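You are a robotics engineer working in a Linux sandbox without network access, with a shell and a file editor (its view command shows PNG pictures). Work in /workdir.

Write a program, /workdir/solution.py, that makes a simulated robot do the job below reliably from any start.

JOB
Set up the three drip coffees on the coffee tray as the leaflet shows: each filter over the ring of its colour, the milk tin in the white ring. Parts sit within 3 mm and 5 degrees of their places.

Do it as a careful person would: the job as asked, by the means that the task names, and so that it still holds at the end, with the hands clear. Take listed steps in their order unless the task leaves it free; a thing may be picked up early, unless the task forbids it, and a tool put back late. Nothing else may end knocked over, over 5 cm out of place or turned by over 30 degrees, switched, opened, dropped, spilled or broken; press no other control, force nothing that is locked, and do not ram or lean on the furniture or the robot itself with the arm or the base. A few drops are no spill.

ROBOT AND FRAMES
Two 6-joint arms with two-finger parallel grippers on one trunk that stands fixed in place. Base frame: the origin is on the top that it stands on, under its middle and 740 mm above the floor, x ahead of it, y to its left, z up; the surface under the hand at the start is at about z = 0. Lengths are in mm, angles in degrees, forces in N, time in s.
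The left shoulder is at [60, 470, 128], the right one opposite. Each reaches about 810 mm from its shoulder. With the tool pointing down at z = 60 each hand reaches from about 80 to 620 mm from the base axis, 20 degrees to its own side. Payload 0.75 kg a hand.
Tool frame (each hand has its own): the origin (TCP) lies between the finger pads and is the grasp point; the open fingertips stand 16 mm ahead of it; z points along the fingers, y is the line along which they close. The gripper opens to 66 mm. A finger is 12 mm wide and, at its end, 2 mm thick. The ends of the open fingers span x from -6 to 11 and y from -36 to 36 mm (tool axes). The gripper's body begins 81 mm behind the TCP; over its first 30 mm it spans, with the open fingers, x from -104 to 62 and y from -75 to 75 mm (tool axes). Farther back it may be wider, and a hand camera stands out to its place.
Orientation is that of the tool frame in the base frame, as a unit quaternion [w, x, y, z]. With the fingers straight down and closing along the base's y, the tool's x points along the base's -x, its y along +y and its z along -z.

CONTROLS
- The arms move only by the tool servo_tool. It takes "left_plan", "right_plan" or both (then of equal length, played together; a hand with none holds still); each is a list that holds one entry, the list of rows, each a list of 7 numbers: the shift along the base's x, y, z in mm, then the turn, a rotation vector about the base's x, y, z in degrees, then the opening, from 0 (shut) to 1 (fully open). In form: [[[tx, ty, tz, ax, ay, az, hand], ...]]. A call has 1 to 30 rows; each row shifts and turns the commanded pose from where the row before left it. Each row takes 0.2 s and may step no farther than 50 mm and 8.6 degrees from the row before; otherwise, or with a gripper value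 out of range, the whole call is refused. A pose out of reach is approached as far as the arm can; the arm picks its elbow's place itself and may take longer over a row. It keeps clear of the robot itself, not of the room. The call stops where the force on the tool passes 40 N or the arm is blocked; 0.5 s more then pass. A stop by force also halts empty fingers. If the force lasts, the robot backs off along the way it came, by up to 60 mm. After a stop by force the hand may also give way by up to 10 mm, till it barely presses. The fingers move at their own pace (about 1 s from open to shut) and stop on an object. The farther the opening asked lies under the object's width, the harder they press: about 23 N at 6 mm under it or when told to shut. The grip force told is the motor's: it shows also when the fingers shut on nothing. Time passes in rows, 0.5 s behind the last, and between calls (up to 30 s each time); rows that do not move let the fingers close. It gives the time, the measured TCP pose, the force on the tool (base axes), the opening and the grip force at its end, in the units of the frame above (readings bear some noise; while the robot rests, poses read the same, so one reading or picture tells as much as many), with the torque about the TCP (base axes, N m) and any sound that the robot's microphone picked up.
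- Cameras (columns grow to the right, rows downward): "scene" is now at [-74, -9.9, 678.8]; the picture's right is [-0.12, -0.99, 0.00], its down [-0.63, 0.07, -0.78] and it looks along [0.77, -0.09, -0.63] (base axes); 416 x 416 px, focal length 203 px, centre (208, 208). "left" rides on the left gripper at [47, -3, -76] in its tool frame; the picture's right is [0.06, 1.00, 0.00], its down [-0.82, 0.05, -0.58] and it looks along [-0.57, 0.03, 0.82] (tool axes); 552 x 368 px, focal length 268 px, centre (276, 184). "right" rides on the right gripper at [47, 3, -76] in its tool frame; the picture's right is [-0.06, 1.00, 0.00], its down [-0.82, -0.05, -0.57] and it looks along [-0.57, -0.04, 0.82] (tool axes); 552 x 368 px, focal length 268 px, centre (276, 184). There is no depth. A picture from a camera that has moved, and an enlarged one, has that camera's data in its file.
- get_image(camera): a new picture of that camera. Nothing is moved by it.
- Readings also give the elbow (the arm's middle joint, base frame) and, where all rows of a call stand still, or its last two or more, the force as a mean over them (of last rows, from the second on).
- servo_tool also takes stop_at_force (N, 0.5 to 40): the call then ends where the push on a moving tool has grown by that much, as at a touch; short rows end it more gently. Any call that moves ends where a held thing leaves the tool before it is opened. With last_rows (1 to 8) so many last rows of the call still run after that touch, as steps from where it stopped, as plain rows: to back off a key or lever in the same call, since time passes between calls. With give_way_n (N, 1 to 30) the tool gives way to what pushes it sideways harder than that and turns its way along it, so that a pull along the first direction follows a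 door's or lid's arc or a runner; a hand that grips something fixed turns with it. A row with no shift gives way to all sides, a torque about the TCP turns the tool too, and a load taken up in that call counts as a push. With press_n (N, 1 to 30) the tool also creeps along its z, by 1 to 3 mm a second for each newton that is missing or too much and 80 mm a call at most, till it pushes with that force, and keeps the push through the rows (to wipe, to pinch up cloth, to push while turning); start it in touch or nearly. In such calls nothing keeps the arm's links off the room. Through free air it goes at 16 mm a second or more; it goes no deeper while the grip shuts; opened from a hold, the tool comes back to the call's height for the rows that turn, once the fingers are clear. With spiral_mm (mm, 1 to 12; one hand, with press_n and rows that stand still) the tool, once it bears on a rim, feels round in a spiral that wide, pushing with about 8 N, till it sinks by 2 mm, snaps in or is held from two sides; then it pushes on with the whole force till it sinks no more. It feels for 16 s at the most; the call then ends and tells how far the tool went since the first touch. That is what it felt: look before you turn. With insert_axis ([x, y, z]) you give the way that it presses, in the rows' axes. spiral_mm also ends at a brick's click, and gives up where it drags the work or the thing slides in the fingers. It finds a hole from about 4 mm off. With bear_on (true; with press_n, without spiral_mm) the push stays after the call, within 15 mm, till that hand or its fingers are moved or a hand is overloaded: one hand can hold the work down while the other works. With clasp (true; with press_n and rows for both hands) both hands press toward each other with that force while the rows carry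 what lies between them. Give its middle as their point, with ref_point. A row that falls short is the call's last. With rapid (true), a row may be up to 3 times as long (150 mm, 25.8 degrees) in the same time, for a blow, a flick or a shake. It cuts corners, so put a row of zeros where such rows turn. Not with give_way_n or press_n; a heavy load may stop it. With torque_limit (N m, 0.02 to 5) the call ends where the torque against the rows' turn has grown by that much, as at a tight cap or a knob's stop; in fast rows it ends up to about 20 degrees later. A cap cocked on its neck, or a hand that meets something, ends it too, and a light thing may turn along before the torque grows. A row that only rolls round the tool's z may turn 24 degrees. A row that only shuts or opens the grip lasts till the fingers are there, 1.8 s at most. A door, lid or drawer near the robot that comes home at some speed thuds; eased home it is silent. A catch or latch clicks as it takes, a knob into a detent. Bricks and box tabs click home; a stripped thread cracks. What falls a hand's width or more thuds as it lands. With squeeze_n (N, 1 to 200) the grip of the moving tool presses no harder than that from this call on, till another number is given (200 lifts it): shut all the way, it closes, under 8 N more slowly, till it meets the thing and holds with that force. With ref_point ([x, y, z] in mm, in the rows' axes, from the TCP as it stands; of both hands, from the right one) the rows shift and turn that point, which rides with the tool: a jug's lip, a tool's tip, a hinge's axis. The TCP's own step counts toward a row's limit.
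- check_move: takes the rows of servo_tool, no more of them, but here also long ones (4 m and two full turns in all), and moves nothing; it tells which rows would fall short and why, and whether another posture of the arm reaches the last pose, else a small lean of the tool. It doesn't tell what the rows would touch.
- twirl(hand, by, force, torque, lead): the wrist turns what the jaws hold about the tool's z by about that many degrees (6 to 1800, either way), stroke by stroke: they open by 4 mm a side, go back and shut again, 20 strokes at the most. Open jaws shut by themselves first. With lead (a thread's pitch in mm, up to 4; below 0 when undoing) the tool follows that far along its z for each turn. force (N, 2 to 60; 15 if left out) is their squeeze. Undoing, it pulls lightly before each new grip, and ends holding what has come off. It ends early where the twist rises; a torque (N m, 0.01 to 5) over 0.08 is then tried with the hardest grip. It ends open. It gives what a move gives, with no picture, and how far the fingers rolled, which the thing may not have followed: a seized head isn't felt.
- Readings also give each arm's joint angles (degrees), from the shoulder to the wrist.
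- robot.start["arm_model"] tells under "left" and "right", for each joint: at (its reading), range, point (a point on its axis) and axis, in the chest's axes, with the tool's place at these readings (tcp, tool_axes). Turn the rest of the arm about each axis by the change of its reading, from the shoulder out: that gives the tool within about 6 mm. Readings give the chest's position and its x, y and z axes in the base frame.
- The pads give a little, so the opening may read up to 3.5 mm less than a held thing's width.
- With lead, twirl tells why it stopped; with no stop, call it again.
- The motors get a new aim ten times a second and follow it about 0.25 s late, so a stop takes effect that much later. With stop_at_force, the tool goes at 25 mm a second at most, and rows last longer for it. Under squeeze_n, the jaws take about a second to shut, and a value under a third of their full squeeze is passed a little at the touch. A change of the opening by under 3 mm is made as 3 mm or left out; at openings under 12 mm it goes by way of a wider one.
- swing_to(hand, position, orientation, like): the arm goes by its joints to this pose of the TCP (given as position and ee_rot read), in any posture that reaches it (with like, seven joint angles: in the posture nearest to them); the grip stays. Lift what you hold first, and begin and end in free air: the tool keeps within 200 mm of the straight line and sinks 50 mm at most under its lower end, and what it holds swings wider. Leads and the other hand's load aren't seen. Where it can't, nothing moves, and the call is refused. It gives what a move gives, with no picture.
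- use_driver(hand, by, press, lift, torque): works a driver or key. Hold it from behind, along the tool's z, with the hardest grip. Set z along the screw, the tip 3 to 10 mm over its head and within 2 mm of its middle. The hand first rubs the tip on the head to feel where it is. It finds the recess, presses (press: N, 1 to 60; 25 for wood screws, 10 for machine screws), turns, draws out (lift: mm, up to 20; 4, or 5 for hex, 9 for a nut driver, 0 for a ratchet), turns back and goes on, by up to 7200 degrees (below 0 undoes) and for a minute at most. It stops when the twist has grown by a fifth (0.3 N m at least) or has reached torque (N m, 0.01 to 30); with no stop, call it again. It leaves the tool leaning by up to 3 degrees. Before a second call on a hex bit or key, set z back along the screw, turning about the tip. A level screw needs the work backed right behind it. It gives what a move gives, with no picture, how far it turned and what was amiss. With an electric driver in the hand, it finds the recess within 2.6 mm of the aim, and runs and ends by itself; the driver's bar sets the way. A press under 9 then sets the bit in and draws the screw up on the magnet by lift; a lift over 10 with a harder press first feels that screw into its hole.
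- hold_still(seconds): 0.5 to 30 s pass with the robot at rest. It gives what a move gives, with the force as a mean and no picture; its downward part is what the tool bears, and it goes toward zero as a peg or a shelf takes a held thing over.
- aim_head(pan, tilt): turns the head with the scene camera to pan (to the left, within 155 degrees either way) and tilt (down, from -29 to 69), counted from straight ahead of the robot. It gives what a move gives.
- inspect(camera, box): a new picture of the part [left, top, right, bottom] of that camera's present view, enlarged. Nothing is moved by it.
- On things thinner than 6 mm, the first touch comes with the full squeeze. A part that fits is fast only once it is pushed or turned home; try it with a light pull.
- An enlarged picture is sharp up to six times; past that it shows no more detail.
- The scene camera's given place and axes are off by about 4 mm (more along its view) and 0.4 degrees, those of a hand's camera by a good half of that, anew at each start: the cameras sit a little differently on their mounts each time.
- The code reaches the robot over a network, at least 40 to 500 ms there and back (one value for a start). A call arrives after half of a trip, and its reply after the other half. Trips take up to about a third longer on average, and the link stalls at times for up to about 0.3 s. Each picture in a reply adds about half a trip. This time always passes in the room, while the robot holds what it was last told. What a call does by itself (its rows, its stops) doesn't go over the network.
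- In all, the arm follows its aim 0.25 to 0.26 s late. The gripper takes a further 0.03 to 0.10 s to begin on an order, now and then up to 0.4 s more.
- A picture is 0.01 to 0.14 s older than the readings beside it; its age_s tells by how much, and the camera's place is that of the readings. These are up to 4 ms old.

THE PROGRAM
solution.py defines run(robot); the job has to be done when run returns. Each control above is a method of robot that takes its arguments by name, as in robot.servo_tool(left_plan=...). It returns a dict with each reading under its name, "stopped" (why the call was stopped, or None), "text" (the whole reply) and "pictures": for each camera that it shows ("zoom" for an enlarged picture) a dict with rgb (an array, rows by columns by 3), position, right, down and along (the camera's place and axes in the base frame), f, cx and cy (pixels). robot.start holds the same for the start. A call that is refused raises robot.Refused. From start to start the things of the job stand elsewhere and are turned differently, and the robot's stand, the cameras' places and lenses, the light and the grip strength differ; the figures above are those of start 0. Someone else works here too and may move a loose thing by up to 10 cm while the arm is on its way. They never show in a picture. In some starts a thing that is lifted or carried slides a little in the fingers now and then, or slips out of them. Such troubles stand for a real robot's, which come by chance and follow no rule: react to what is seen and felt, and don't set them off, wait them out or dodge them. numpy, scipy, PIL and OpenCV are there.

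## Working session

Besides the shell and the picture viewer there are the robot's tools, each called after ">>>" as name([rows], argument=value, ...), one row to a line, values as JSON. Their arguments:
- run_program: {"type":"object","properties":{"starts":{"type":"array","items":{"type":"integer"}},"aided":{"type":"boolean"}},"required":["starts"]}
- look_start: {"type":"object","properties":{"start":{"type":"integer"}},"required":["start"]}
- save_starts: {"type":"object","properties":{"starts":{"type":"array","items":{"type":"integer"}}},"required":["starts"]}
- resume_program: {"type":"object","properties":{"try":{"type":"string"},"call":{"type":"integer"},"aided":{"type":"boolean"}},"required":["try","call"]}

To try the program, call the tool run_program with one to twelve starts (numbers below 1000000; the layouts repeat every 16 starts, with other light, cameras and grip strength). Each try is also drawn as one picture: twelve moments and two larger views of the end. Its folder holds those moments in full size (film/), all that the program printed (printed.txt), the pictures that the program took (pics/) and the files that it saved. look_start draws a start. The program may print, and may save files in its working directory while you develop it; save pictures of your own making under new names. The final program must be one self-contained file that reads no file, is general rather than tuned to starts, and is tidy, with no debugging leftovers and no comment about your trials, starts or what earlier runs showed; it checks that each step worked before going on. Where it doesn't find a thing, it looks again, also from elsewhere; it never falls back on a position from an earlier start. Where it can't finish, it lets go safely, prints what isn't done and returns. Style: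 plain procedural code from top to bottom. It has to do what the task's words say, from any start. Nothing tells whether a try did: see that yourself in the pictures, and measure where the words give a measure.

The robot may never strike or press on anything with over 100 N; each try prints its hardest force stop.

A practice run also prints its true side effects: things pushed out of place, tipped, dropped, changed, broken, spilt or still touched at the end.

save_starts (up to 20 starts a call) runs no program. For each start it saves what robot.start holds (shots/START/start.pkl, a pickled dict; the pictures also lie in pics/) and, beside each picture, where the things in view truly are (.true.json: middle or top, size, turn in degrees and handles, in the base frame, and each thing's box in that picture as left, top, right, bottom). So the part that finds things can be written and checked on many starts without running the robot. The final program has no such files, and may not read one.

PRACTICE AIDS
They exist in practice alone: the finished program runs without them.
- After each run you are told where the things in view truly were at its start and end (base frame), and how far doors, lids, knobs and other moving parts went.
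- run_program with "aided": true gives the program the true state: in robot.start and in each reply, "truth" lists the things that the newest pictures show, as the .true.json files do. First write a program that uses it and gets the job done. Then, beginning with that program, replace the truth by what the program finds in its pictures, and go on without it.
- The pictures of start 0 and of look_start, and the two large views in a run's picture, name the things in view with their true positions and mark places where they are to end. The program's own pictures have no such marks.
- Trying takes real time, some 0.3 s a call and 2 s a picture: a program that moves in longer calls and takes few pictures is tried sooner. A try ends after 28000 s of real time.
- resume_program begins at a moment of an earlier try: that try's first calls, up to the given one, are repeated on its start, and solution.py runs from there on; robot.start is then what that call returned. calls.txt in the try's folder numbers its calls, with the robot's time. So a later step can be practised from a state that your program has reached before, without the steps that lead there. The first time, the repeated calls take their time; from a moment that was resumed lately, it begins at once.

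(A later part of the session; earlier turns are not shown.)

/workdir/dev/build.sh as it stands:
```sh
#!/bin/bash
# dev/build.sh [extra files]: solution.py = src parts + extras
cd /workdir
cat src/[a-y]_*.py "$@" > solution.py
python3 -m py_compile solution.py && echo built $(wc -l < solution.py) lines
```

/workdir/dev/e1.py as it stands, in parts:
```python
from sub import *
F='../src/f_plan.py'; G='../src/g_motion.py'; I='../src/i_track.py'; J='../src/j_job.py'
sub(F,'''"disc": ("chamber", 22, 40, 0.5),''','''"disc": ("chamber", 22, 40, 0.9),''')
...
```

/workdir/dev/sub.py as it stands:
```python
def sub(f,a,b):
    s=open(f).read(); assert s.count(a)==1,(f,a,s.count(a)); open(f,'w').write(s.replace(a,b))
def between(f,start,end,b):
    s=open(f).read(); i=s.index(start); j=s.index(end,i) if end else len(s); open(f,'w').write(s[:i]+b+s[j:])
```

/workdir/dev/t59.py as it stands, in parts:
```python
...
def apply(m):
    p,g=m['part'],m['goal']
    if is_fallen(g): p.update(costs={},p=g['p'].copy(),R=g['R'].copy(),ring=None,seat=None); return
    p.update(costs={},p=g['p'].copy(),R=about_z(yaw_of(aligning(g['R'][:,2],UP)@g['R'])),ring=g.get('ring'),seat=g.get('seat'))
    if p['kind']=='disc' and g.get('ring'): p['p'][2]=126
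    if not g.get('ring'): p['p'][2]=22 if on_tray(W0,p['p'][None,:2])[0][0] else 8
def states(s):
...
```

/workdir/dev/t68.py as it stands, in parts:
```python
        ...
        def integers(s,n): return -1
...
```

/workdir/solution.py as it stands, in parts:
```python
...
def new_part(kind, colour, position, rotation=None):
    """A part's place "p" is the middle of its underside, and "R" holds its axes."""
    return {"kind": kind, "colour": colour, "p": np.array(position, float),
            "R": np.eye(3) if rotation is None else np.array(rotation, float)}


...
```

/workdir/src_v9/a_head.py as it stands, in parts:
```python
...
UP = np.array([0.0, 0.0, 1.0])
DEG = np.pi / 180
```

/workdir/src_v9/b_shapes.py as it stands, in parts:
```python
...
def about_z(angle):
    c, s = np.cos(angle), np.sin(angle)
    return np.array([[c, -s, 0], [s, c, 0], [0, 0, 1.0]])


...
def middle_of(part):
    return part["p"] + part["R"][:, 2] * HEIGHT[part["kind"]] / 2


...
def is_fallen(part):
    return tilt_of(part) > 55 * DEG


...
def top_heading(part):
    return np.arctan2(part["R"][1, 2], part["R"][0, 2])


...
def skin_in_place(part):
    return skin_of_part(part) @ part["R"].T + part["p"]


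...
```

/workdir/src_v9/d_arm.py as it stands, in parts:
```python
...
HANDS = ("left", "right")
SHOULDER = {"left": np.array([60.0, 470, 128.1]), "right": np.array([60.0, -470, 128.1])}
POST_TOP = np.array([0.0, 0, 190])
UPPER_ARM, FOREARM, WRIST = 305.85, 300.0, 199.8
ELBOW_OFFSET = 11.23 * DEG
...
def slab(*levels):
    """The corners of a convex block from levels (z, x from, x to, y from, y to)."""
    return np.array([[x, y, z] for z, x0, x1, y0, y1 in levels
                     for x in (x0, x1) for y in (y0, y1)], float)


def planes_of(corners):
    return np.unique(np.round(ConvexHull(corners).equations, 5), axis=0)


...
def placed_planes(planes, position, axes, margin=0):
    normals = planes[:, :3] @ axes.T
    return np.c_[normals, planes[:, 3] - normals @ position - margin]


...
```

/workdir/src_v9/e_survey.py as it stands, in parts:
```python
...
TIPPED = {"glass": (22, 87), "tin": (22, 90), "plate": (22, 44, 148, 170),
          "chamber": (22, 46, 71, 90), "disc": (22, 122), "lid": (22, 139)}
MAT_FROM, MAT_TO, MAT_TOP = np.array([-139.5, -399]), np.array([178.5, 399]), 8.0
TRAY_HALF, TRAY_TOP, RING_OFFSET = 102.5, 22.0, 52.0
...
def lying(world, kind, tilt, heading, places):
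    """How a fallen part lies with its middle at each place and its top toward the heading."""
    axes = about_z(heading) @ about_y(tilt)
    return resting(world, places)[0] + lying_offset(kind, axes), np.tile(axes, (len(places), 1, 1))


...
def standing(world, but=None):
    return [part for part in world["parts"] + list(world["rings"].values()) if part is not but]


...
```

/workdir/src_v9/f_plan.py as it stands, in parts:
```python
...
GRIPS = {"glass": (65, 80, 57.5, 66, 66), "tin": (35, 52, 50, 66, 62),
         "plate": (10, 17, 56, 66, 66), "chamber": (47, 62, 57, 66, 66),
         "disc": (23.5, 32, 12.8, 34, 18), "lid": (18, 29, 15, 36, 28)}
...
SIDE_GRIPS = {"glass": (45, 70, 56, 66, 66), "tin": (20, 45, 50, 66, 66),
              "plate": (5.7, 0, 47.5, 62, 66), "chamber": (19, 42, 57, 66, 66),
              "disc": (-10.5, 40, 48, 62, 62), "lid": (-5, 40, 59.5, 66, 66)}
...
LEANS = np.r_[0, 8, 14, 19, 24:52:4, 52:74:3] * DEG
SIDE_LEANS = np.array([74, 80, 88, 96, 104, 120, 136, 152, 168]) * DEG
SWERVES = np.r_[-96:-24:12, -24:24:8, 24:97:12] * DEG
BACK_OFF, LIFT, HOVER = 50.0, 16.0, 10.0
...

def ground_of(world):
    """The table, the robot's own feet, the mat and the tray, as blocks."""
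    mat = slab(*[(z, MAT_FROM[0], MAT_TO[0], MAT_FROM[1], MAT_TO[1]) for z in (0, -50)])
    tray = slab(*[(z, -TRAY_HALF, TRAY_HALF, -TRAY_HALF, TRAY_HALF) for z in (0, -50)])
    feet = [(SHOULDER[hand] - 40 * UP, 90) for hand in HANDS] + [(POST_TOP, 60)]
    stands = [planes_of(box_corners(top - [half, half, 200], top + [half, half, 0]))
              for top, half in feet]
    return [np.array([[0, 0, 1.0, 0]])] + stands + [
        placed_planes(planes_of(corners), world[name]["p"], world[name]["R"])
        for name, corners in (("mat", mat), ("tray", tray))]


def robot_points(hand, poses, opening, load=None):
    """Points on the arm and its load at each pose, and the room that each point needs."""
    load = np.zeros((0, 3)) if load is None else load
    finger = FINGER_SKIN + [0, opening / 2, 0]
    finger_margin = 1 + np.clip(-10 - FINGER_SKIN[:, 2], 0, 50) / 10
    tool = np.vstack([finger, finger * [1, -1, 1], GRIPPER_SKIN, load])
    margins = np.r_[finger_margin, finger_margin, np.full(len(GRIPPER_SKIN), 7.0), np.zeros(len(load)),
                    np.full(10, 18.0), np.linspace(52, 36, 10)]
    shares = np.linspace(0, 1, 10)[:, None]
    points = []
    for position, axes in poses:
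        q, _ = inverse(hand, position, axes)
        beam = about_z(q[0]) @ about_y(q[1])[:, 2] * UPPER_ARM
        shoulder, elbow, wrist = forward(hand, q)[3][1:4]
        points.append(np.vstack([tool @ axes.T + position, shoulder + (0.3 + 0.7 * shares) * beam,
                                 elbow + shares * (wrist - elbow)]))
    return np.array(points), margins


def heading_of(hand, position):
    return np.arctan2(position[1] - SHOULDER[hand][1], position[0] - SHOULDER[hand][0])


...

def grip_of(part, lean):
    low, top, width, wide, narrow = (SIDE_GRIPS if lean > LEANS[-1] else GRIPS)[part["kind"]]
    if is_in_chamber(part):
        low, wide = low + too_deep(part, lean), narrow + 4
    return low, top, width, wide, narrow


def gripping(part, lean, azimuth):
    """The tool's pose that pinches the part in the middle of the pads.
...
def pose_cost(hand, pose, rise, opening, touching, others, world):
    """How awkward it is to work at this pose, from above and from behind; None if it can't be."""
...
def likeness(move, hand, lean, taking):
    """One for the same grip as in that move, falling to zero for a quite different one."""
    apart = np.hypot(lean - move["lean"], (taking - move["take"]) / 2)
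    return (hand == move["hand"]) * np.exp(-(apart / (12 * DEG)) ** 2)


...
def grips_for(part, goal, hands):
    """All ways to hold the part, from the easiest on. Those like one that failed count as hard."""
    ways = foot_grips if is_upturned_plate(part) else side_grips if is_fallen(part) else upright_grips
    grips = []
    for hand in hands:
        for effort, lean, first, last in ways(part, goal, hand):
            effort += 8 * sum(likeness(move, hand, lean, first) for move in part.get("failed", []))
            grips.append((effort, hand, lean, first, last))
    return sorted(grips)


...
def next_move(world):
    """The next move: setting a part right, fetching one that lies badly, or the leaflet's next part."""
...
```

```bash
cd /workdir && cat src/e_survey.py
```

```text
# ---------------------------------------------------------------- finding things

COLOURS, COLOURED = ("teal", "gold", "red"), ("plate", "chamber", "lid")
HUES = {"red": 0, "gold": 45, "teal": 182}
# Circles (radius, height) on the faces that show a part's colour.
PAINTED = {"plate": [(34, 8), (14, 0)], "chamber": [(28.4, 52)], "lid": [(21, 12), (14, 0)],
           "ring": [(28.7, 12)], "disc": [(14, 3), (14, 0)], "tin": [(14, 52)], "glass": [(27, 45)]}
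BLUE_PRINT, RED_PRINT = ([(25, z) for z in heights] for heights in (range(30, 37), range(16, 23)))
COUNT = {"tin": 1, "glass": 3, "plate": 3, "chamber": 3, "disc": 3, "lid": 3}
FOOT = 24.0
# How far from upright a dropped part may come to rest, propped up or fallen over, in degrees.
TIPPED = {"glass": (22, 87), "tin": (22, 90), "plate": (22, 44, 148, 170),
          "chamber": (22, 46, 71, 90), "disc": (22, 122), "lid": (22, 139)}
MAT_FROM, MAT_TO, MAT_TOP = np.array([-139.5, -399]), np.array([178.5, 399]), 8.0
TRAY_HALF, TRAY_TOP, RING_OFFSET = 102.5, 22.0, 52.0
WORK_AREA = np.array([[270.0, -600], [720, 430]])
SCAN_STEP = 2.0
TABLE_AREA = np.array([[-120.0, -630], [700, 620]])


def stitched(whole, tiles):
    """Enlarged pictures of one view as one picture, each as bright as the whole view."""
    f = tiles[0]["f"]
    corner = np.min([[-tile["cx"], -tile["cy"]] for tile in tiles], 0)
    size = np.max([tile["rgb"].shape[1::-1] - np.array([tile["cx"], tile["cy"]])
                   for tile in tiles], 0) - corner
    size = tuple(int(side) for side in size)
    total, weights = 0, 1e-6
    for tile in tiles:
        height, width = tile["rgb"].shape[:2]
        scale = f / whole["f"]
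        left, top = np.rint([whole["cx"] - tile["cx"] / scale, whole["cy"] - tile["cy"] / scale])
        crop = whole["rgb"][int(top):int(top + height / scale), int(left):int(left + width / scale)]
        levels = np.linspace(5, 95, 5)
        toned = np.interp(tile["rgb"], np.r_[0, np.percentile(tile["rgb"], levels), 256],
                          np.r_[0, np.percentile(crop, levels), 256]).astype(np.float32)
        rows, columns = np.arange(height), np.arange(width)
        feather = np.outer(np.minimum(rows, rows[::-1]) + 0.1,
                           np.minimum(columns, columns[::-1]) + 0.1).astype(np.float32)
        shift = np.c_[np.eye(2), -np.array([tile["cx"], tile["cy"]]) - corner]
        weight = cv2.warpAffine(feather, shift, size)[..., None]
        total = total + weight * cv2.warpAffine(toned, shift, size, borderMode=cv2.BORDER_REPLICATE)
        weights = weights + weight
    return dict(tiles[0], rgb=np.uint8(np.minimum(total / weights + 0.5, 255)),
                cx=-corner[0], cy=-corner[1])


def head_tiles(robot, world, corners, side):
    """Enlarged pictures from the head that hold all the given points, each so many pixels wide."""
    pixels = project(world["head"], corners)
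    low, high = pixels.min(0), pixels.max(0)
    counts = np.ceil((high - low) / (side - 2)).astype(int)
    stride = np.minimum(side - 2, (high - low - side).clip(0) / np.maximum(counts - 1, 1))
    last = np.array(world["head"]["rgb"].shape[1::-1]) - side
    tiles = []
    for cell in np.ndindex(*counts):
        first = (low + high - side) / 2 + stride * (np.array(cell) - (counts - 1) / 2)
        left, top = (int(v) for v in np.clip(first, 0, last))
        reply = robot.inspect(camera="scene", box=[left, top, left + side, top + side])
        tiles.append(reply["pictures"]["zoom"])
    return tiles


def head_view(world, picture):
    return dict(view_of(picture), p=world["head"]["p"], R=world["head"]["R"])


def box_corners(low, high):
    return np.array(list(itertools.product(*zip(low, high))), float)


def tints_of(view, part, parts):
    """How strongly the part's painted face shows each of the colours."""
    tones = tones_on(view, part, parts, PAINTED[part["kind"]])
    if len(tones) < 3:
        return dict.fromkeys(HUES, 0)
    hue, saturation, _ = cv2.cvtColor(tones[None], cv2.COLOR_RGB2HSV)[0].T
    apart = {colour: (hue - middle + 180) % 360 - 180 for colour, middle in HUES.items()}
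    return {colour: np.percentile(saturation * np.exp(-(apart[colour] / 30) ** 2), 60)
            for colour in HUES}


def read_label(view, tin, parts):
    """Turns a tin end for end if its label shows the red print over the blue."""
    bands = [tones_on(view, tin, parts, circles) for circles in (BLUE_PRINT, RED_PRINT)]
    if min(len(tones) for tones in bands) > 20:
        upper, lower = (np.mean(np.log((tones[:, 2] + 20) / (tones[:, 0] + 20))) for tones in bands)
        if upper < lower - 0.01:
            shift_body(tin, np.r_[0, 0, 0, np.pi * tin["R"][:, 0]], middle_of(tin))


def paint_of(view, part, parts):
    """The part's colour, or None if it is grey or clear."""
    tints = tints_of(view, part, parts)
    colour = max(tints, key=tints.get)
    return colour if tints[colour] > 0.3 else None


def beyond_mat(mat, places):
    """For each place (x, y), the way to it from the nearest point of the mat."""
    local = (places - mat["p"][:2]) @ mat["R"][:2, :2]
    return (local - np.clip(local, MAT_FROM, MAT_TO)) @ mat["R"][:2, :2].T


def depth_in_mat(mat, place):
    """How far inside the mat's edge a place lies; less than zero outside."""
    local = (place[:2] - mat["p"][:2]) @ mat["R"][:2, :2]
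    return min((local - MAT_FROM).min(), (MAT_TO - local).min())


def on_tray(world, places):
    """For each place (x, y), whether it is on the tray, and whether a foot there is on a ring."""
    local = np.abs((places - world["tray"]["p"][:2]) @ world["tray"]["R"][:2, :2])
    from_ring = np.linalg.norm(local - RING_OFFSET, axis=1)
    on = local.max(1) < TRAY_HALF
    return on, on & (from_ring > 4) & (from_ring < RADIUS["ring"] + FOOT)


def resting(world, places):
    """How an upright part rests at each place: on the tray, the mat, its edge or the table."""
    beyond = beyond_mat(world["mat"], places)
    gap = np.linalg.norm(beyond, axis=1)
    tilt = np.where((gap > 0) & (gap < FOOT), np.arcsin(MAT_TOP / (FOOT + gap)), 0)
    on, on_ring = on_tray(world, places)
    height = np.where(on, TRAY_TOP + 8 * on_ring, np.where(gap > 0, FOOT * np.sin(tilt), MAT_TOP))
    hinge = unit(np.c_[-beyond[:, 1], beyond[:, 0], np.zeros(len(gap))])
    return np.c_[places, height], turn(hinge * tilt[:, None])


def lying_offset(kind, axes):
    """The place of a fallen part with these axes, from the point on the ground under its middle."""
    lowest = (np.array(SHAPES[kind]["solid"]) @ [-np.linalg.norm(axes[:2, 2]), axes[2, 2]]).min()
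    return np.r_[-axes[:2, 2] * HEIGHT[kind] / 2, -lowest]


def lying(world, kind, tilt, heading, places):
    """How a fallen part lies with its middle at each place and its top toward the heading."""
    axes = about_z(heading) @ about_y(tilt)
    return resting(world, places)[0] + lying_offset(kind, axes), np.tile(axes, (len(places), 1, 1))


def anywhere(points):
    return np.full(len(points), 0.5)


def changed_at(world, points):
    """For each point, from 0 to 1, whether the head sees something new there."""
    last = np.array(world["changed"].shape[::-1]) - 1
    column, row = np.rint(project(world["head"], points)).astype(int).clip(0, last).T
    return world["changed"][row, column]


def scan(view, kind, area, poses_at, parts, likely=anywhere):
    """How well a part's outline fits at the likely places of a grid over the area."""
    xs, ys = (np.arange(low, high, SCAN_STEP) for low, high in zip(*area))
    grid = np.stack(np.meshgrid(xs, ys, indexing="ij"), -1)
    chosen = np.max([likely(np.insert(grid.reshape(-1, 2), 2, height, 1))
                     for height in (25, max(25, HEIGHT[kind]))], 0).reshape(grid.shape[:2]) > 0.1
    scores = np.zeros(grid.shape[:2], np.float32)
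    for i, j in itertools.product(range(0, len(xs), 35), range(0, len(ys), 35)):
        block = np.s_[i:i + 35, j:j + 35]
        if not chosen[block].any():
            continue
        positions, rotations = poses_at(grid[block][chosen[block]])
        sample = new_part(kind, None, positions.mean(0), rotations[len(rotations) // 2])
        points, tangents = outline(sample, view["p"], 2 * SCAN_STEP)
        seen = ~hidden_by_parts(points, view["p"], [sample] + parts)
        if seen.sum() < 10:
            continue
        _, normals = pixels_and_normals(view, points[seen], tangents[seen])
        local = (points[seen] - sample["p"]) @ sample["R"]
        pixels = project(view, local @ rotations.transpose(0, 2, 1) + positions[:, None])
        scores[block][chosen[block]] = edge_score(view, pixels, normals, 1.5)
    return grid, scores


def guesses(view, world, kind, area, ways, parts, likely):
    """The part at the places where it fits best, each in the best of the ways that it may rest."""
    grids, scores = zip(*[scan(view, kind, area, way, parts, likely) for way in ways])
    choice, scores = np.argmax(scores, 0), np.max(scores, 0)
    cells = np.argwhere((scores == cv2.dilate(scores, np.ones((11, 11)))) & (scores > 0))
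    cells = cells[np.argsort(-scores[tuple(cells.T)])[:40]]
    poses = [ways[choice[i, j]](grids[0][i, j][None]) for i, j in cells]
    found = [new_part(kind, None, position[0], rotation[0]) for position, rotation in poses]
    if "leaflet" in world:
        found = [part for part in found if (world["leaflet"] @ np.r_[middle_of(part), 1] >= 0).any()]
    return [part for part in found
            if not any(claims_same_place(view, part, other) for other in parts)][:14]


def rests_level(world, part):
    """Whether the part is about upright, and away from the edges that it could lean on."""
    depth = depth_in_mat(world["mat"], part["p"])
    on_ring = on_tray(world, part["p"][None, :2])[1][0]
    off_tray = np.abs((part["p"] - world["tray"]["p"]) @ world["tray"]["R"])[:2].max() - TRAY_HALF
    return (tilt_of(part) < 4 * DEG and not on_ring and not -FOOT - 3 < depth < 4
            and not -4 < off_tray < RADIUS[part["kind"]])


def freedom(world, part):
    """The unknown for a part at rest: it keeps its height and stays level where it must."""
    if rests_level(world, part):
        return loose([part], [5, 5, 0.2], [0.1, 0.1, 3], part["p"])
    return loose([part], [5, 5, 1.5], [4, 4, 3], part["p"])


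def tilts_and_shifts(part, shifts, degrees, tilts):
    """Twists on a grid: shifts along the base's axes, and tilts of the part's own axis."""
    axes = [(np.r_[way, 0, 0, 0] * step, count) for way, (step, count) in zip(np.eye(3), shifts)]
    axes += [(np.r_[0, 0, 0, hinge] * degrees * DEG, tilts) for hinge in part["R"].T[:2]]
    return twist_grid(*axes)


def borrowed(view, part, parts):
    """The share of a find's outline that runs along the outlines of the known parts."""
    pixels, normals = pixels_and_normals(view, *visible_outline(view, part, parts))
    taken = np.zeros(len(pixels), bool)
    ray = unit(middle_of(part) - view["p"])
    for other in parts:
        if np.linalg.norm(np.cross(ray, middle_of(other) - view["p"])) < 110:
            theirs, across = pixels_and_normals(view, *visible_outline(view, other, parts))
            apart = pixels[:, None] - theirs
            taken |= ((np.linalg.norm(apart, axis=2) < 4) & (np.abs(np.sum(apart * across, 2)) < 1.5)
                      & (np.abs(normals @ across.T) > 0.92)).any(1)
    return taken @ even_weights(normals) if taken.any() else 0


def settle(view, world, part, parts):
    """Fits a part that was roughly found. Returns the share of its outline on edges of its own."""
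    if not rests_level(world, part):
        points, tangents = visible_outline(view, part, parts)
        if len(points) > 10:
            pivot = points.mean(0)
            twists = tilts_and_shifts(part, [(1.5, 2)] * 2, 3, 4)
            shift_body(part, best_twist(view, points, tangents, twists, pivot)[0], pivot)
    share, count = fit([(view, part)], [freedom(world, part)], parts, (4, 3, 2, 1.5))[0]
    return (share - borrowed(view, part, parts)) * min(1, count / 40)


def turn_handles(view, part, parts):
    """Turns a chamber about its axis till its black handles lie where the picture shows them."""
    part["handles"] = False
    angles = np.arange(0, 180, 2) * DEG
    knob = np.array([[side * out, across, HANDLE_HEIGHT + up] for side in (1, -1)
                     for out in (31, 35, 39) for across, up in ((0, 5), (4, 2), (-4, 2), (0, -2))])
    points = np.vstack([knob @ (part["R"] @ about_z(angle)).T + part["p"] for angle in angles])
    pixels = project(view, points)
    seen = (inside(view, pixels, 1) & ~hidden_by_parts(points, view["p"], [part] + parts)
            & ~hidden_by_robot(view, points))
    if seen.mean() < 0.3:
        return
    column, row = np.rint(pixels[seen]).astype(int).T
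    tones = view["tones"][row, column]
    light = np.percentile(tones.max(1), 70)
    black = np.exp(-(np.ptp(tones, axis=1) / (0.12 * light)) ** 2 - (tones.max(1) / (0.6 * light)) ** 2)
    votes = np.zeros(len(points))
    votes[seen] = black - 0.15
    votes = votes.reshape(len(angles), -1).sum(1)
    votes = sum(np.roll(votes, shift) for shift in range(-3, 4))
    part["R"], part["handles"] = part["R"] @ about_z(angles[votes.argmax()]), True


def reaches_into(part, other):
    """Whether a part goes well into the body of a glass, a tin or a chamber."""
    x, y, z = ((skin_in_place(part) - other["p"]) @ other["R"]).T
    within = (np.hypot(x, y) < FOOT - 4) & (z > 5) & (z < HEIGHT[other["kind"]] - 5)
    return HEIGHT[other["kind"]] > 40 and within.sum() > 2


def claims_same_place(view, part, other):
    """Whether two finds overlap in the room, or show as one thing in the picture."""
    apart = np.linalg.norm((middle_of(part) - middle_of(other))[:2])
    if max(tilt_of(part), tilt_of(other)) > 20 * DEG:
        return apart < 28 or apart < 80 and (reaches_into(part, other) or reaches_into(other, part))
    tops = [each["p"] + each["R"][:, 2] * SHAPES[each["kind"]]["rims"][0][1] for each in (part, other)]
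    rays = unit(np.array(tops) - view["p"])
    return apart < 40 or np.linalg.norm(rays[0] - rays[1]) * np.linalg.norm(tops[0] - view["p"]) < 14


def standing(world, but=None):
    return [part for part in world["parts"] + list(world["rings"].values()) if part is not but]


def missing_parts(world):
    """The parts whose places aren't known, each as (kind, colour)."""
    wanted = [(kind, colour) for kind, count in COUNT.items()
              for colour in (COLOURS if kind in COLOURED else [None] * count)]
    for part in world["parts"]:
        wanted.remove((part["kind"], part["colour"]))
    return wanted


def rate_find(view, world, part, parts, likely):
    """Fits a find, and gives it its colour and its "share", which tells how far to trust it."""
    part["share"] = settle(view, world, part, parts)
    part["share"] += 0.3 * (likely(skin_in_place(part)).mean() - 0.5)
    part["share"] -= 0.15 * sum(np.linalg.norm(middle_of(part) - middle_of(other)) < 15
                                for other in world["lost"] if other["kind"] == part["kind"])
    part["colour"] = paint_of(view, part, parts)
    if (part["kind"], part["colour"]) == ("glass", "teal") or (
            part["kind"] not in COLOURED and part["colour"] and is_fallen(part)):
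        part["colour"], part["share"] = None, 0.8 * part["share"]


def find_parts(view, world, area, likely=anywhere, tipped_too=False, least=0.42):
    """Looks for the missing parts in an area. Adds those that fit to the world, and returns them."""
    wanted, known, found, candidates = missing_parts(world), standing(world), [], []
    for kind in sorted({kind for kind, _ in wanted}):
        candidates += guesses(view, world, kind, area, [partial(resting, world)], known, likely)
        for tilt in TIPPED[kind] * tipped_too:
            for headings in np.arange(0, 360, 10 if 45 < tilt < 145 else 30).reshape(-1, 12):
                ways = [partial(lying, world, kind, tilt * DEG, angle * DEG) for angle in headings]
                candidates += guesses(view, world, kind, area, ways, known, likely)[:8]
    stale = candidates
    while wanted and candidates:
        for part in stale:
            rate_find(view, world, part, known + found, likely)
        fitting = [part for part in candidates if (part["kind"], part["colour"]) in wanted]
        best = max(fitting, key=lambda part: part["share"], default=None)
        if best is None or best["share"] < least:
            break
        found.append(best)
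        wanted.remove((best["kind"], best["colour"]))
        candidates = [part for part in candidates if not claims_same_place(view, part, best)
                      and any(part["kind"] == kind for kind, _ in wanted)]
        stale = [part for part in candidates if np.linalg.norm(part["p"] - best["p"]) < 130]
    world["parts"] += found
    for part in found:
        if part["kind"] == "chamber":
            turn_handles(view, part, standing(world, part))
        if part["kind"] == "tin" and is_fallen(part):
            read_label(view, part, standing(world, part))
    return found


def level_at(height):
    return lambda places: (np.c_[places, np.full(len(places), height)],
                           np.tile(np.eye(3), (len(places), 1, 1)))


def find_rings(view, parts):
    """The tray's four rings by colour, and the tray's middle and axes; None if unclear."""
    grid, scores = scan(view, "ring", [[330, -330], [660, 280]], level_at(TRAY_TOP), parts)
    corners = box_corners([-RING_OFFSET] * 2, [RING_OFFSET] * 2)
    best = (-np.inf,)
    for yaw in np.arange(-45, 45, 1.5) * DEG:
        offsets = corners @ about_z(yaw)[:2, :2].T / SCAN_STEP
        total = sum(cv2.warpAffine(scores, np.c_[np.eye(2), -offset[::-1]], scores.shape[::-1])
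                    for offset in offsets)
        best = max(best, (total.max(), yaw, total.argmax()))
    tray = new_part("tray", None, [*grid.reshape(-1, 2)[best[2]], TRAY_TOP], about_z(best[1]))
    rings = [new_part("ring", None, tray["p"] + tray["R"][:, :2] @ corner) for corner in corners]
    body = loose(rings + [tray], [5, 5, 0.1], [0.05, 0.05, 3], tray["p"])
    support = fit([(view, ring) for ring in rings], [body], parts, (5, 4, 3, 2))
    if np.mean([share for share, _ in support]) < 0.35:
        return None
    tints = [tints_of(view, ring, parts) for ring in rings]
    colours = max(itertools.permutations(COLOURS + ("white",)),
                  key=lambda order: sum(tint.get(colour, 0) for tint, colour in zip(tints, order)))
    for ring, colour in zip(rings, colours):
        ring["colour"] = colour
    return dict(zip(colours, rings)), tray


def find_mat(view, tray):
    """The mat, which lies under the tray."""
    mat = new_part("mat", None, [*tray["p"][:2], MAT_TOP], tray["R"])
    corners = np.c_[box_corners(MAT_FROM, MAT_TO), np.zeros(4)]
    mat["lines"] = corners[[[0, 1], [1, 3], [3, 2], [2, 0]]]
    steps = np.diag([1, 1, 0, 0, 0, 0.25 * DEG])
    twists = twist_grid((steps[0], 8), (steps[1], 8), (steps[5], 8))
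    twist, _ = best_twist(view, *visible_outline(view, mat, []), twists, mat["p"], 1.5)
    shift_body(mat, twist, mat["p"])
    return mat


def find_leaflet(whole):
    """The leaflet's stand as a block, found by the outline of its foot."""
    foot = new_part("stand", None, [200, -30, 0])
    corners = np.c_[box_corners([-95, -210], [95, 210]), np.zeros(4)]
    foot["lines"] = corners[[[0, 1], [1, 3], [3, 2], [2, 0]]]
    steps = np.diag([3, 3, 0, 0, 0, 1.5 * DEG])
    twists = twist_grid((steps[0], 12), (steps[1], 55), (steps[5], 8))
    twist, _ = best_twist(whole, *visible_outline(whole, foot, []), twists, foot["p"])
    shift_body(foot, twist, foot["p"])
    wedge = slab((0, -100, 99, -215, 215), (272, -75, -45, -215, 215))
    return placed_planes(planes_of(wedge), foot["p"], foot["R"])


def refine_head(view, world, with_mat):
    """Corrects the head camera's height and tilt, by the things that lie level."""
    fixed = list(world["rings"].values()) + [world["mat"]] * with_mat
    unknowns = [loose([view], [0.1, 0.1, 6], [0.5, 0.5, 0.01], world["tray"]["p"]),
                loose(list(world["rings"].values()) + [world["tray"]], [5, 5, 0.05],
                      [0.02, 0.02, 2], world["tray"]["p"]),
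                loose([world["mat"]], [5, 5, 0.05], [0.02, 0.02, 2], world["mat"]["p"])]
    unknowns += [freedom(world, part) for part in world["parts"]]
    fit([(view, part) for part in fixed + world["parts"]], unknowns, world["parts"],
        (5, 4, 3, 2, 2, 1.5, 1.5))
    world["head"].update(p=view["p"], R=view["R"])
```

```bash
cd /workdir/dev && cat > e2.py <<'EOF'
from sub import *
f='../src/f_plan.py'
between(f,'def ground_of(world):','def robot_points','''def pillar(place, radius, height):
    """An upright block with eight sides."""
    sides = np.array([about_z(angle)[:, 0] for angle in np.arange(0, 360, 45) * DEG])
    return np.vstack([np.c_[sides, -sides @ place - radius], np.r_[UP, -height]])


def ground_of(world):
    """The table, the room that the robot keeps free around its feet, the mat and the tray, as blocks."""
    mat = slab(*[(z, MAT_FROM[0], MAT_TO[0], MAT_FROM[1], MAT_TO[1]) for z in (0, -50)])
    tray = slab(*[(z, -TRAY_HALF, TRAY_HALF, -TRAY_HALF, TRAY_HALF) for z in (0, -50)])
    feet = [pillar(SHOULDER[hand], 119, 98) for hand in HANDS] + [pillar(np.zeros(3), 60, 190)]
    return [np.array([[0, 0, 1.0, 0]])] + feet + [
        placed_planes(planes_of(corners), world[name]["p"], world[name]["R"])
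        for name, corners in (("mat", mat), ("tray", tray))]


''')
sub('../src/d_arm.py','POST_TOP = np.array([0.0, 0, 190])\n','')
sub(f,'''    """All ways to hold the part, from the easiest on. Those like one that failed count as hard."""''',
'''    """The ways to hold the part, from the easiest on.

    Those like one that failed count as hard, and are given up after a few such failures.
    """''')
sub(f,'''            effort += 8 * sum(likeness(move, hand, lean, first) for move in part.get("failed", []))
            grips.append((effort, hand, lean, first, last))
''','''            failures = sum(likeness(move, hand, lean, first) for move in part.get("failed", []))
            if failures < 2.2:
                grips.append((effort + 8 * failures, hand, lean, first, last))
''')
EOF
python e2.py && cd .. && sed -n 1,60p src/b_shapes.py | grep -n "glass\|tin" ; cat > dev/t100.py <<'EOF'
# fallen glass / tin that has come to rest against an arm's foot
exec(open('dev/t59.py').read().split("if __name__")[0])
def plate(h):
    return pillar(SHOULDER[h],100,20)
def case(s,kind,rng,gap):
    S=[(W,k) for W,k in states(s) if W['parts'][k]['kind']==kind]
    W,k=copy.deepcopy(S[rng.integers(len(S))]); p=W['parts'][k]; W['ground']=ground_of(W)
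    h='right' if kind=='glass' else 'left'
    az=rng.uniform(-45,70)*DEG*(1 if h=='right' else -1); head=rng.uniform(0,2*np.pi)
    for r in np.arange(100,260,1.0):
        place=SHOULDER[h][:2]+r*about_z(az)[:2,0]
        pos,R=lying(W,kind,TIPPED[kind][-1]*DEG,head,place[None]); q=dict(p,p=pos[0],R=R[0],costs={})
        pts=skin_in_place(q)
        if (plate(h)[:,:3]@pts.T+plate(h)[:,3:]).max(0).min()>gap: break
    p.update(q); return W,p,h
def play(W,p,h):
    global W0
    W0=W; t0=time.time()
    txt='%s %s r%.0f head %.0f: '%(p['kind'],middle_of(p)[:2].round(),np.linalg.norm((middle_of(p)-SHOULDER[h])[:2]),((top_heading(p)-heading_of(h,p['p']))/DEG+180)%360-180)
    for k in range(5):
        m=next_move(W)
        if m is None: txt+='NONE'; break
        if m['part'] is not p and m['goal'].get('ring'): txt+='SKIPPED'; break
        txt+='%s%s>%s %s%.0f c%.0f | '%('' if m['part'] is p else 'other ',m['part']['kind'],m['goal'].get('ring') or m['goal']['p'][:2].round(),m['hand'][0],m['lean']/DEG,m['cost']); apply(m)
        if not is_fallen(p): txt+='OK'; break
    print(txt,'t%.0f'%(time.time()-t0),flush=True)
if __name__=='__main__':
  kind=sys.argv[1]
  if kind=='glass':
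    W,p,h=case(15,kind,np.random.default_rng(0),0); pos,R=lying(W,kind,87*DEG,145*DEG,np.array([[213.,-437]])); p.update(p=pos[0],R=R[0]); play(W,p,h)
  for s in range(int(sys.argv[2])):
    play(*case(s%16,kind,np.random.default_rng([s,7]),float(sys.argv[3])))
EOF
(OMP_NUM_THREADS=1 timeout 560 python dev/t100.py glass 20 0 > /tmp/a.txt 2>&1 & OMP_NUM_THREADS=1 timeout 560 python dev/t100.py tin 20 0 > /tmp/b.txt 2>&1; wait); cat /tmp/a.txt /tmp/b.txt
```

```text
7:    "glass": {
11:    "tin": {
glass [ 213. -437.] r157 head 142: NONE t17
glass [ 162. -370.] r143 head -129: NONE t19
glass [ 197. -404.] r152 head -159: NONE t17
glass [ 157. -382.] r131 head -94: SKIPPED t8
glass [ 200. -408.] r153 head 165: SKIPPED t9
glass [ 191. -482.] r132 head 96: NONE t22
glass [ 204. -499.] r147 head -4: glass>[ 416. -419.] r80 c12 | glass>[ 412. -386.] r74 c9 | OK t46
glass [ 169. -570.] r148 head 141: NONE t19
glass [ 191. -550.] r153 head -169: SKIPPED t8
glass [ 200. -473.] r140 head 77: NONE t18
glass [ 171. -379.] r143 head -175: SKIPPED t8
glass [ 135. -342.] r148 head 6: SKIPPED t9
glass [ 202. -458.] r142 head 122: NONE t18
glass [ 161. -545.] r126 head 110: SKIPPED t8
glass [ 127. -337.] r149 head -142: SKIPPED t8
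glass [ 193. -503.] r137 head -77: SKIPPED t8
glass [ 206. -450.] r147 head -178: SKIPPED t9
glass [ 197. -540.] r154 head 143: SKIPPED t9
glass [ 198. -505.] r142 head -126: SKIPPED t8
glass [ 202. -501.] r145 head 22: glass>[ 482. -401.] r88 c44 | glass>[ 621. -368.] r88 c18 | OK t44
glass [ 156. -558.] r130 head 96: SKIPPED t8
tin [163. 558.] r135 head -129: SKIPPED t9
tin [196. 479.] r136 head -148: SKIPPED t9
tin [179. 542.] r139 head -127: SKIPPED t9
tin [168. 398.] r130 head -120: SKIPPED t9
tin [113. 346.] r135 head -170: SKIPPED t9
tin [190. 438.] r134 head 128: SKIPPED t9
tin [184. 528.] r137 head -21: SKIPPED t9
tin [181. 528.] r134 head 21: SKIPPED t8
tin [172. 535.] r129 head 117: SKIPPED t9
tin [181. 401.] r139 head -77: SKIPPED t8
tin [186. 420.] r135 head -14: tin>[478. 259.] l74 c26 | tin>[480. 267.] l74 c18 | OK t78
tin [188. 427.] r135 head 175: SKIPPED t9
tin [194. 469.] r134 head 32: SKIPPED t8
tin [193. 449.] r135 head -16: SKIPPED t9
tin [184. 506.] r129 head 92: SKIPPED t8
tin [192. 508.] r137 head 154: SKIPPED t9
tin [131. 360.] r131 head 123: SKIPPED t8
tin [180. 530.] r134 head 81: SKIPPED t9
tin [189. 418.] r139 head 132: SKIPPED t9
tin [187. 510.] r133 head -11: tin>[479. 286.] l74 c20 | tin>[479. 294.] l88 c14 | OK t64
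```

```bash
cd /workdir && sed -n 1,45p src/b_shapes.py && cat > dev/t101.py <<'EOF'
exec(open('dev/t100.py').read().split("if __name__=='__main__':\n  kind")[0])
kind=sys.argv[1]
def count(W,p,h,low,leans,rolls):
    old=SIDE_GRIPS[kind]; SIDE_GRIPS[kind]=(low,low+25)+old[2:]; n=0
    for lean,roll in itertools.product(leans,rolls):
        n+=pose_cost(h,gripping(p,lean,top_heading(p)+roll),LIFT,66,[p],standing(W,p),W) is not None
    SIDE_GRIPS[kind]=old; return n
cases=[case(s%16,kind,np.random.default_rng([s,7]),0) for s in range(20)]
if kind=='glass':
    W,p,h=case(15,kind,np.random.default_rng(0),0); pos,R=lying(W,kind,87*DEG,145*DEG,np.array([[213.,-437]])); p.update(p=pos[0],R=R[0]); cases.insert(0,(W,p,h))
for W,p,h in cases:
    print(kind,middle_of(p)[:2].round(),'head %.0f'%(((top_heading(p)-heading_of(h,p['p']))/DEG+180)%360-180),[count(W,p,h,low,SIDE_LEANS,SWERVES/2) for low in ((4,15,30,45,62) if kind=='glass' else (4,20,36))],flush=True)
EOF
(OMP_NUM_THREADS=1 timeout 560 python dev/t101.py glass > /tmp/a.txt 2>&1 & OMP_NUM_THREADS=1 timeout 560 python dev/t101.py tin > /tmp/b.txt 2>&1; wait); cat /tmp/a.txt /tmp/b.txt
```

```text
# ---------------------------------------------------------------- the parts

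# Profiles as (radius, height). "solid" is the cut through the material, "rims" are the
# circles that show as edges ("under": only from below), and "walls" are the faces that
# show as side outlines.
SHAPES = {
    "glass": {
        "solid": [(0, 0), (24.8, 0), (29, 80), (26, 80), (21.8, 10), (0, 10)],
        "rims": [(29, 80), (26, 80), (24.7, 1.5), (21.8, 10)],
        "walls": [(24.8, 1.5, 28.9, 80)]},
    "tin": {
        "solid": [(0, 0), (25, 0), (25, 52), (0, 52)],
        "rims": [(24.8, 51.7), (24.8, 48), (24.8, 41), (24.8, 11), (24.8, 4), (24.8, 0.3)],
        "walls": [(24.7, 2, 24.7, 50)]},
    "plate": {
        "solid": [(0, 0), (23.3, 0), (23.3, 6.5), (40, 6.5), (40, 8), (28, 8.5), (28, 17),
                  (25.3, 17), (25.3, 8.5), (0, 8.5)],
        "rims": [(40, 7.9), (27.9, 16.9), (25.3, 16.8), (28, 8.7)],
        "under": [(22.8, 0), (23.7, 6.4), (39.4, 6.4)],
        "walls": []},
    "chamber": {
        "solid": [(0, 0), (23.4, 0), (23.4, 11), (28.4, 16), (28.4, 62), (26, 62), (26, 22),
                  (0, 22)],
        "rims": [(28.5, 62), (26.1, 62), (28.3, 15.8), (23.4, 1.7)],
        "walls": [(28.3, 16, 28.3, 62)]},
    "disc": {
        "solid": [(0, 0), (24, 0), (24, 3), (3, 3), (3, 16), (6.4, 16), (6.4, 32), (0, 32)],
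        "rims": [(24.1, 3), (5.6, 32), (6.4, 16.3)],
        "under": [(24.1, 0)],
        "walls": [(6.4, 16, 6.4, 31), (2.9, 3, 2.9, 16)]},
    "lid": {
        "solid": [(0, 0), (24.3, 0), (24.3, 6), (29.8, 6), (29.8, 7.5), (20, 12), (7.5, 14.5),
                  (7.5, 29), (0, 29)],
        "rims": [(29.7, 7.4), (7.2, 28.6), (7.6, 14.6), (24.2, 0.3)],
        "under": [(29.7, 6)],
        "walls": [(7.5, 15, 7.5, 28)]},
    "handle": {
        "solid": [(0, 28), (5.3, 28), (5.3, 40), (0, 40)],
        "rims": [(4.8, 39.5)],
        "walls": [(5.3, 29, 5.3, 39)]},
    "ring": {
        "solid": [(26.2, 0), (31.2, 0), (31.2, 12), (26.2, 12)],
        "rims": [(31.2, 12), (26.1, 10.9), (31.1, 0.1), (26.2, 0)],
        "walls": []},
}
glass [ 213. -437.] head 142 [35, 28, 18, 0, 0]
glass [ 162. -370.] head -129 [0, 0, 0, 0, 0]
glass [ 197. -404.] head -159 [9, 14, 5, 0, 0]
glass [ 157. -382.] head -94 [0, 0, 0, 0, 0]
glass [ 200. -408.] head 165 [9, 12, 8, 0, 0]
glass [ 191. -482.] head 96 [0, 0, 0, 0, 0]
glass [ 204. -499.] head -4 [0, 0, 13, 25, 37]
glass [ 169. -570.] head 141 [22, 18, 0, 0, 0]
glass [ 191. -550.] head -169 [31, 37, 26, 0, 0]
glass [ 200. -473.] head 77 [0, 0, 0, 0, 4]
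glass [ 171. -379.] head -175 [17, 21, 13, 0, 0]
glass [ 135. -342.] head 6 [0, 0, 0, 0, 0]
glass [ 202. -458.] head 122 [0, 0, 0, 0, 0]
glass [ 161. -545.] head 110 [0, 0, 0, 0, 0]
glass [ 127. -337.] head -142 [0, 0, 0, 0, 0]
glass [ 193. -503.] head -77 [0, 0, 0, 0, 0]
glass [ 206. -450.] head -178 [29, 39, 29, 0, 0]
glass [ 197. -540.] head 143 [33, 26, 0, 0, 0]
glass [ 198. -505.] head -126 [0, 0, 0, 0, 0]
glass [ 202. -501.] head 22 [0, 0, 10, 24, 37]
glass [ 156. -558.] head 96 [0, 0, 0, 0, 0]
tin [163. 558.] head -129 [0, 0, 0]
tin [196. 479.] head -148 [0, 0, 0]
tin [179. 542.] head -127 [0, 0, 0]
tin [168. 398.] head -120 [0, 0, 0]
tin [113. 346.] head -170 [13, 0, 0]
tin [190. 438.] head 128 [0, 0, 0]
tin [184. 528.] head -21 [0, 0, 22]
tin [181. 528.] head 21 [0, 0, 20]
tin [172. 535.] head 117 [0, 0, 0]
tin [181. 401.] head -77 [0, 0, 0]
tin [186. 420.] head -14 [0, 4, 16]
tin [188. 427.] head 175 [20, 0, 0]
tin [194. 469.] head 32 [0, 0, 2]
tin [193. 449.] head -16 [0, 0, 17]
tin [184. 506.] head 92 [0, 0, 0]
tin [192. 508.] head 154 [14, 0, 0]
tin [131. 360.] head 123 [0, 0, 0]
tin [180. 530.] head 81 [0, 0, 0]
tin [189. 418.] head 132 [0, 0, 0]
tin [187. 510.] head -11 [0, 5, 20]
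```

```bash
cd /workdir/dev && cat > e3.py <<'EOF'
from sub import *
f='../src/f_plan.py'
sub(f,'''def grip_of(part, lean):
    low, top, width, wide, narrow = (SIDE_GRIPS if lean > LEANS[-1] else GRIPS)[part["kind"]]
''','''def grip_of(part, lean):
    """The grip for fingers that lean so much. Coming from its foot, they take a glass near the foot."""
    low, top, width, wide, narrow = (SIDE_GRIPS if lean > LEANS[-1] else GRIPS)[part["kind"]]
    if part["kind"] == "glass" and lean > 92 * DEG:
        low, width = 15, 52
''')
EOF
python e3.py && cd .. && grep -n "^def grip_of" -A9 src/f_plan.py && (OMP_NUM_THREADS=1 timeout 570 python dev/t100.py glass 11 0 > /tmp/a.txt 2>&1 & OMP_NUM_THREADS=1 timeout 570 python dev/t59.py "range(16)" glass 1 > /tmp/b.txt 2>&1; wait); cat /tmp/a.txt /tmp/b.txt
```

```text
126:def grip_of(part, lean):
127-    """The grip for fingers that lean so much. Coming from its foot, they take a glass near the foot."""
128-    low, top, width, wide, narrow = (SIDE_GRIPS if lean > LEANS[-1] else GRIPS)[part["kind"]]
129-    if part["kind"] == "glass" and lean > 92 * DEG:
130-        low, width = 15, 52
131-    if is_in_chamber(part):
132-        low, wide = low + too_deep(part, lean), narrow + 4
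133-    return low, top, width, wide, narrow
134-
135-
glass [ 213. -437.] r157 head 142: glass>[ 353. -239.] r96 c11 | glass>[ 361. -278.] r74 c7 | OK t5
glass [ 162. -370.] r143 head -129: NONE t20
glass [ 197. -404.] r152 head -159: other chamber>[ 446. -268.] r0 c0 | glass>[ 337. -355.] r96 c10 | glass>[ 374. -340.] r74 c7 | OK t13
glass [ 157. -382.] r131 head -94: SKIPPED t8
glass [ 200. -408.] r153 head 165: SKIPPED t6
glass [ 191. -482.] r132 head 96: NONE t22
glass [ 204. -499.] r147 head -4: glass>[ 416. -419.] r80 c12 | glass>[ 412. -386.] r74 c9 | OK t42
glass [ 169. -570.] r148 head 141: other chamber>[ 548. -348.] r0 c0 | glass>[ 401. -393.] r96 c15 | glass>[ 404. -385.] r74 c7 | OK t33
glass [ 191. -550.] r153 head -169: SKIPPED t6
glass [ 200. -473.] r140 head 77: NONE t18
glass [ 171. -379.] r143 head -175: SKIPPED t6
glass [ 135. -342.] r148 head 6: SKIPPED t8
0/0 glass [ 320. -566.] r277 head 172: glass>[ 377. -272.] r80 c8 | OK t1
1/0 glass [ 420. -493.] r361 head -68: glass>[ 374. -484.] r0 c5 | OK t1
2/0 glass [ 370. -342.] r335 head -8: glass>[ 369. -350.] r74 c7 | OK t0
3/0 glass [ 337. -262.] r346 head 56: glass>red r8 c0 | OK t0
4/0 glass [ 299. -381.] r255 head 45: glass>[ 370. -415.] r80 c8 | OK t0
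5/0 glass [ 287. -487.] r227 head -89: glass>teal r24 c2 | OK t1
6/0 glass [602. 474.] r542 head 116: glass>gold l14 c1 | OK t1
7/0 glass [407. 302.] r385 head 144: glass>[416. 281.] l0 c4 | OK t1
8/0 glass [556. 413.] r499 head 75: glass>gold l14 c1 | OK t0
9/0 glass [ 532. -269.] r513 head 168: glass>[ 382. -275.] r0 c3 | OK t0
10/0 glass [ 351. -395.] r300 head -165: glass>[ 392. -382.] r74 c7 | OK t0
11/0 glass [431. 225.] r445 head 73: glass>[403. 241.] l74 c7 | OK t0
12/0 glass [ 377. -453.] r317 head -8: glass>[ 380. -384.] r74 c9 | OK t1
13/0 glass [ 450. -366.] r404 head 122: glass>[ 431. -398.] r0 c3 | OK t0
14/0 glass [ 385. -268.] r383 head -156: glass>[ 394. -286.] r0 c3 | OK t1
15/0 glass [450. 197.] r476 head -9: glass>[434. 244.] l14 c4 | OK t1
```

```bash
cd /workdir && sed -i "s/for k in range(5):/for k in range(9):/; s/        if m\['part'\] is not p and m\['goal'\].get('ring'): txt+='SKIPPED'; break//" dev/t100.py && cat > dev/t102.py <<'EOF'
exec(open('dev/t100.py').read().split("if __name__=='__main__':\n  kind")[0])
for s in eval(sys.argv[1]): play(*case(s%16,'glass',np.random.default_rng([s,7]),0))
EOF
(OMP_NUM_THREADS=1 timeout 570 python dev/t102.py "[3,7,9]" > /tmp/a.txt 2>&1 & OMP_NUM_THREADS=1 timeout 570 python dev/t102.py "[15,16,8]" > /tmp/b.txt 2>&1; wait); cat /tmp/a.txt /tmp/b.txt
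```

```text
glass [ 200. -408.] r153 head 165: other glass>red r8 c0 | other lid>[ 374. -265.] r0 c0 | glass>[ 396. -424.] r104 c18 | glass>[ 392. -390.] r74 c10 | OK t19
glass [ 191. -550.] r153 head -169: other glass>gold l19 c1 | other glass>red r8 c0 | other chamber>[ 398. -259.] r8 c3 | glass>[ 419. -327.] r96 c12 | glass>[ 434. -349.] r74 c9 | OK t30
glass [ 171. -379.] r143 head -175: other glass>red r8 c0 | glass>[ 403. -325.] r96 c13 | glass>[ 382. -329.] r74 c10 | OK t13
glass [ 206. -450.] r147 head -178: glass>[ 402. -418.] r96 c20 | glass>[ 397. -386.] r74 c10 | OK t6
glass [ 197. -540.] r154 head 143: other glass>gold l14 c1 | other glass>red r8 c0 | other disc>[ 413. -326.] r0 c0 | other disc>[ 413. -254.] r0 c0 | glass>[ 419. -393.] r96 c13 | glass>[ 395. -380.] r74 c9 | OK t61
glass [ 200. -473.] r140 head 77: NONE t19
```

```bash
cd /workdir && cat > dev/x_inject.py <<'EOF'


# ======== experiment: a resumed try in which a glass already lies at the base
_first = first_survey
def first_survey(robot, world):
    found = _first(robot, world)
    world["lost"].append(new_part("glass", None, [230, -420, 0]))
    return found
EOF
dev/build.sh dev/x_log.py dev/x_inject.py
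```

```text
built 2672 lines
```

>>> resume_program(try="033_start175", call=68, aided=true)

```text
start 175: the program ran to its end; ended at 718 s after 226 calls; force stops 0; side effects: none; picture: runs/037_start175/film.png
truly, at the start (base frame, mm): coffee tray middle [481.0, -18.0, 21.0], turned 90.0 degrees; small drip glass middle [377.0, -395.0, 48.0], turned 125.0 degrees; red drip plate middle [501.0, -275.0, 17.0], turned 90.0 degrees; red filter chamber middle [396.0, 141.0, 39.0], turned 180.0 degrees; coffee press disc middle [501.0, -177.0, 24.0], turned 90.0 degrees; red filter lid middle [672.0, 63.0, 20.0], turned -162.0 degrees; small drip glass middle [396.0, -275.0, 48.0], turned 90.0 degrees; gold drip plate middle [501.0, 141.0, 17.0], turned 90.0 degrees; gold filter chamber middle [396.0, -177.0, 39.0], turned 180.0 degrees; coffee press disc middle [606.0, -275.0, 24.0], turned 90.0 degrees; small drip glass middle [437.0, 237.0, 48.0], turned -126.0 degrees; teal drip plate middle [606.0, -177.0, 17.0], turned 90.0 degrees; teal filter chamber middle [500.0, -373.0, 39.0], turned 180.0 degrees; coffee press disc middle [644.0, 234.0, 24.0], turned 87.0 degrees; teal filter lid middle [587.0, 361.0, 23.0], turned -114.0 degrees; small milk tin middle [323.0, 325.0, 31.0], turned 170.0 degrees
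truly, at the end (base frame, mm): coffee tray middle [481.0, -18.0, 21.0], turned 90.0 degrees; small drip glass middle [532.0, -69.0, 62.0], turned 56.0 degrees; red drip plate middle [501.0, -275.0, 17.0], turned 90.0 degrees; red filter chamber middle [396.0, 141.0, 39.0], turned 180.0 degrees; coffee press disc middle [501.0, -177.0, 24.0], turned 90.0 degrees; red filter lid middle [672.0, 63.0, 20.0], turned -162.0 degrees; small drip glass middle [429.0, -70.0, 62.0], turned 106.0 degrees; gold drip plate middle [501.0, 141.0, 17.0], turned 90.0 degrees; gold filter chamber middle [396.0, -177.0, 39.0], turned 180.0 degrees; coffee press disc middle [606.0, -275.0, 24.0], turned 90.0 degrees; gold filter lid middle [621.0, -355.0, 23.0], turned 147.0 degrees; small drip glass middle [430.0, 34.0, 62.0], turned -144.0 degrees; teal drip plate middle [606.0, -177.0, 17.0], turned 90.0 degrees; teal filter chamber middle [500.0, -373.0, 39.0], turned 180.0 degrees; coffee press disc middle [644.0, 234.0, 24.0], turned 87.0 degrees; teal filter lid middle [587.0, 361.0, 23.0], turned -114.0 degrees
Not done: there is no tin at the white ring; there is no plate at the teal ring; there is no plate at the gold ring; there is no plate at the red ring; there is no chamber at the teal ring; there is no chamber at the gold ring; there is no chamber at the red ring; there is no disc at the teal ring; there is no disc at the gold ring; there is no disc at the red ring; there is no lid at the teal ring; there is no lid at the gold ring; there is no lid at the red ring.
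```

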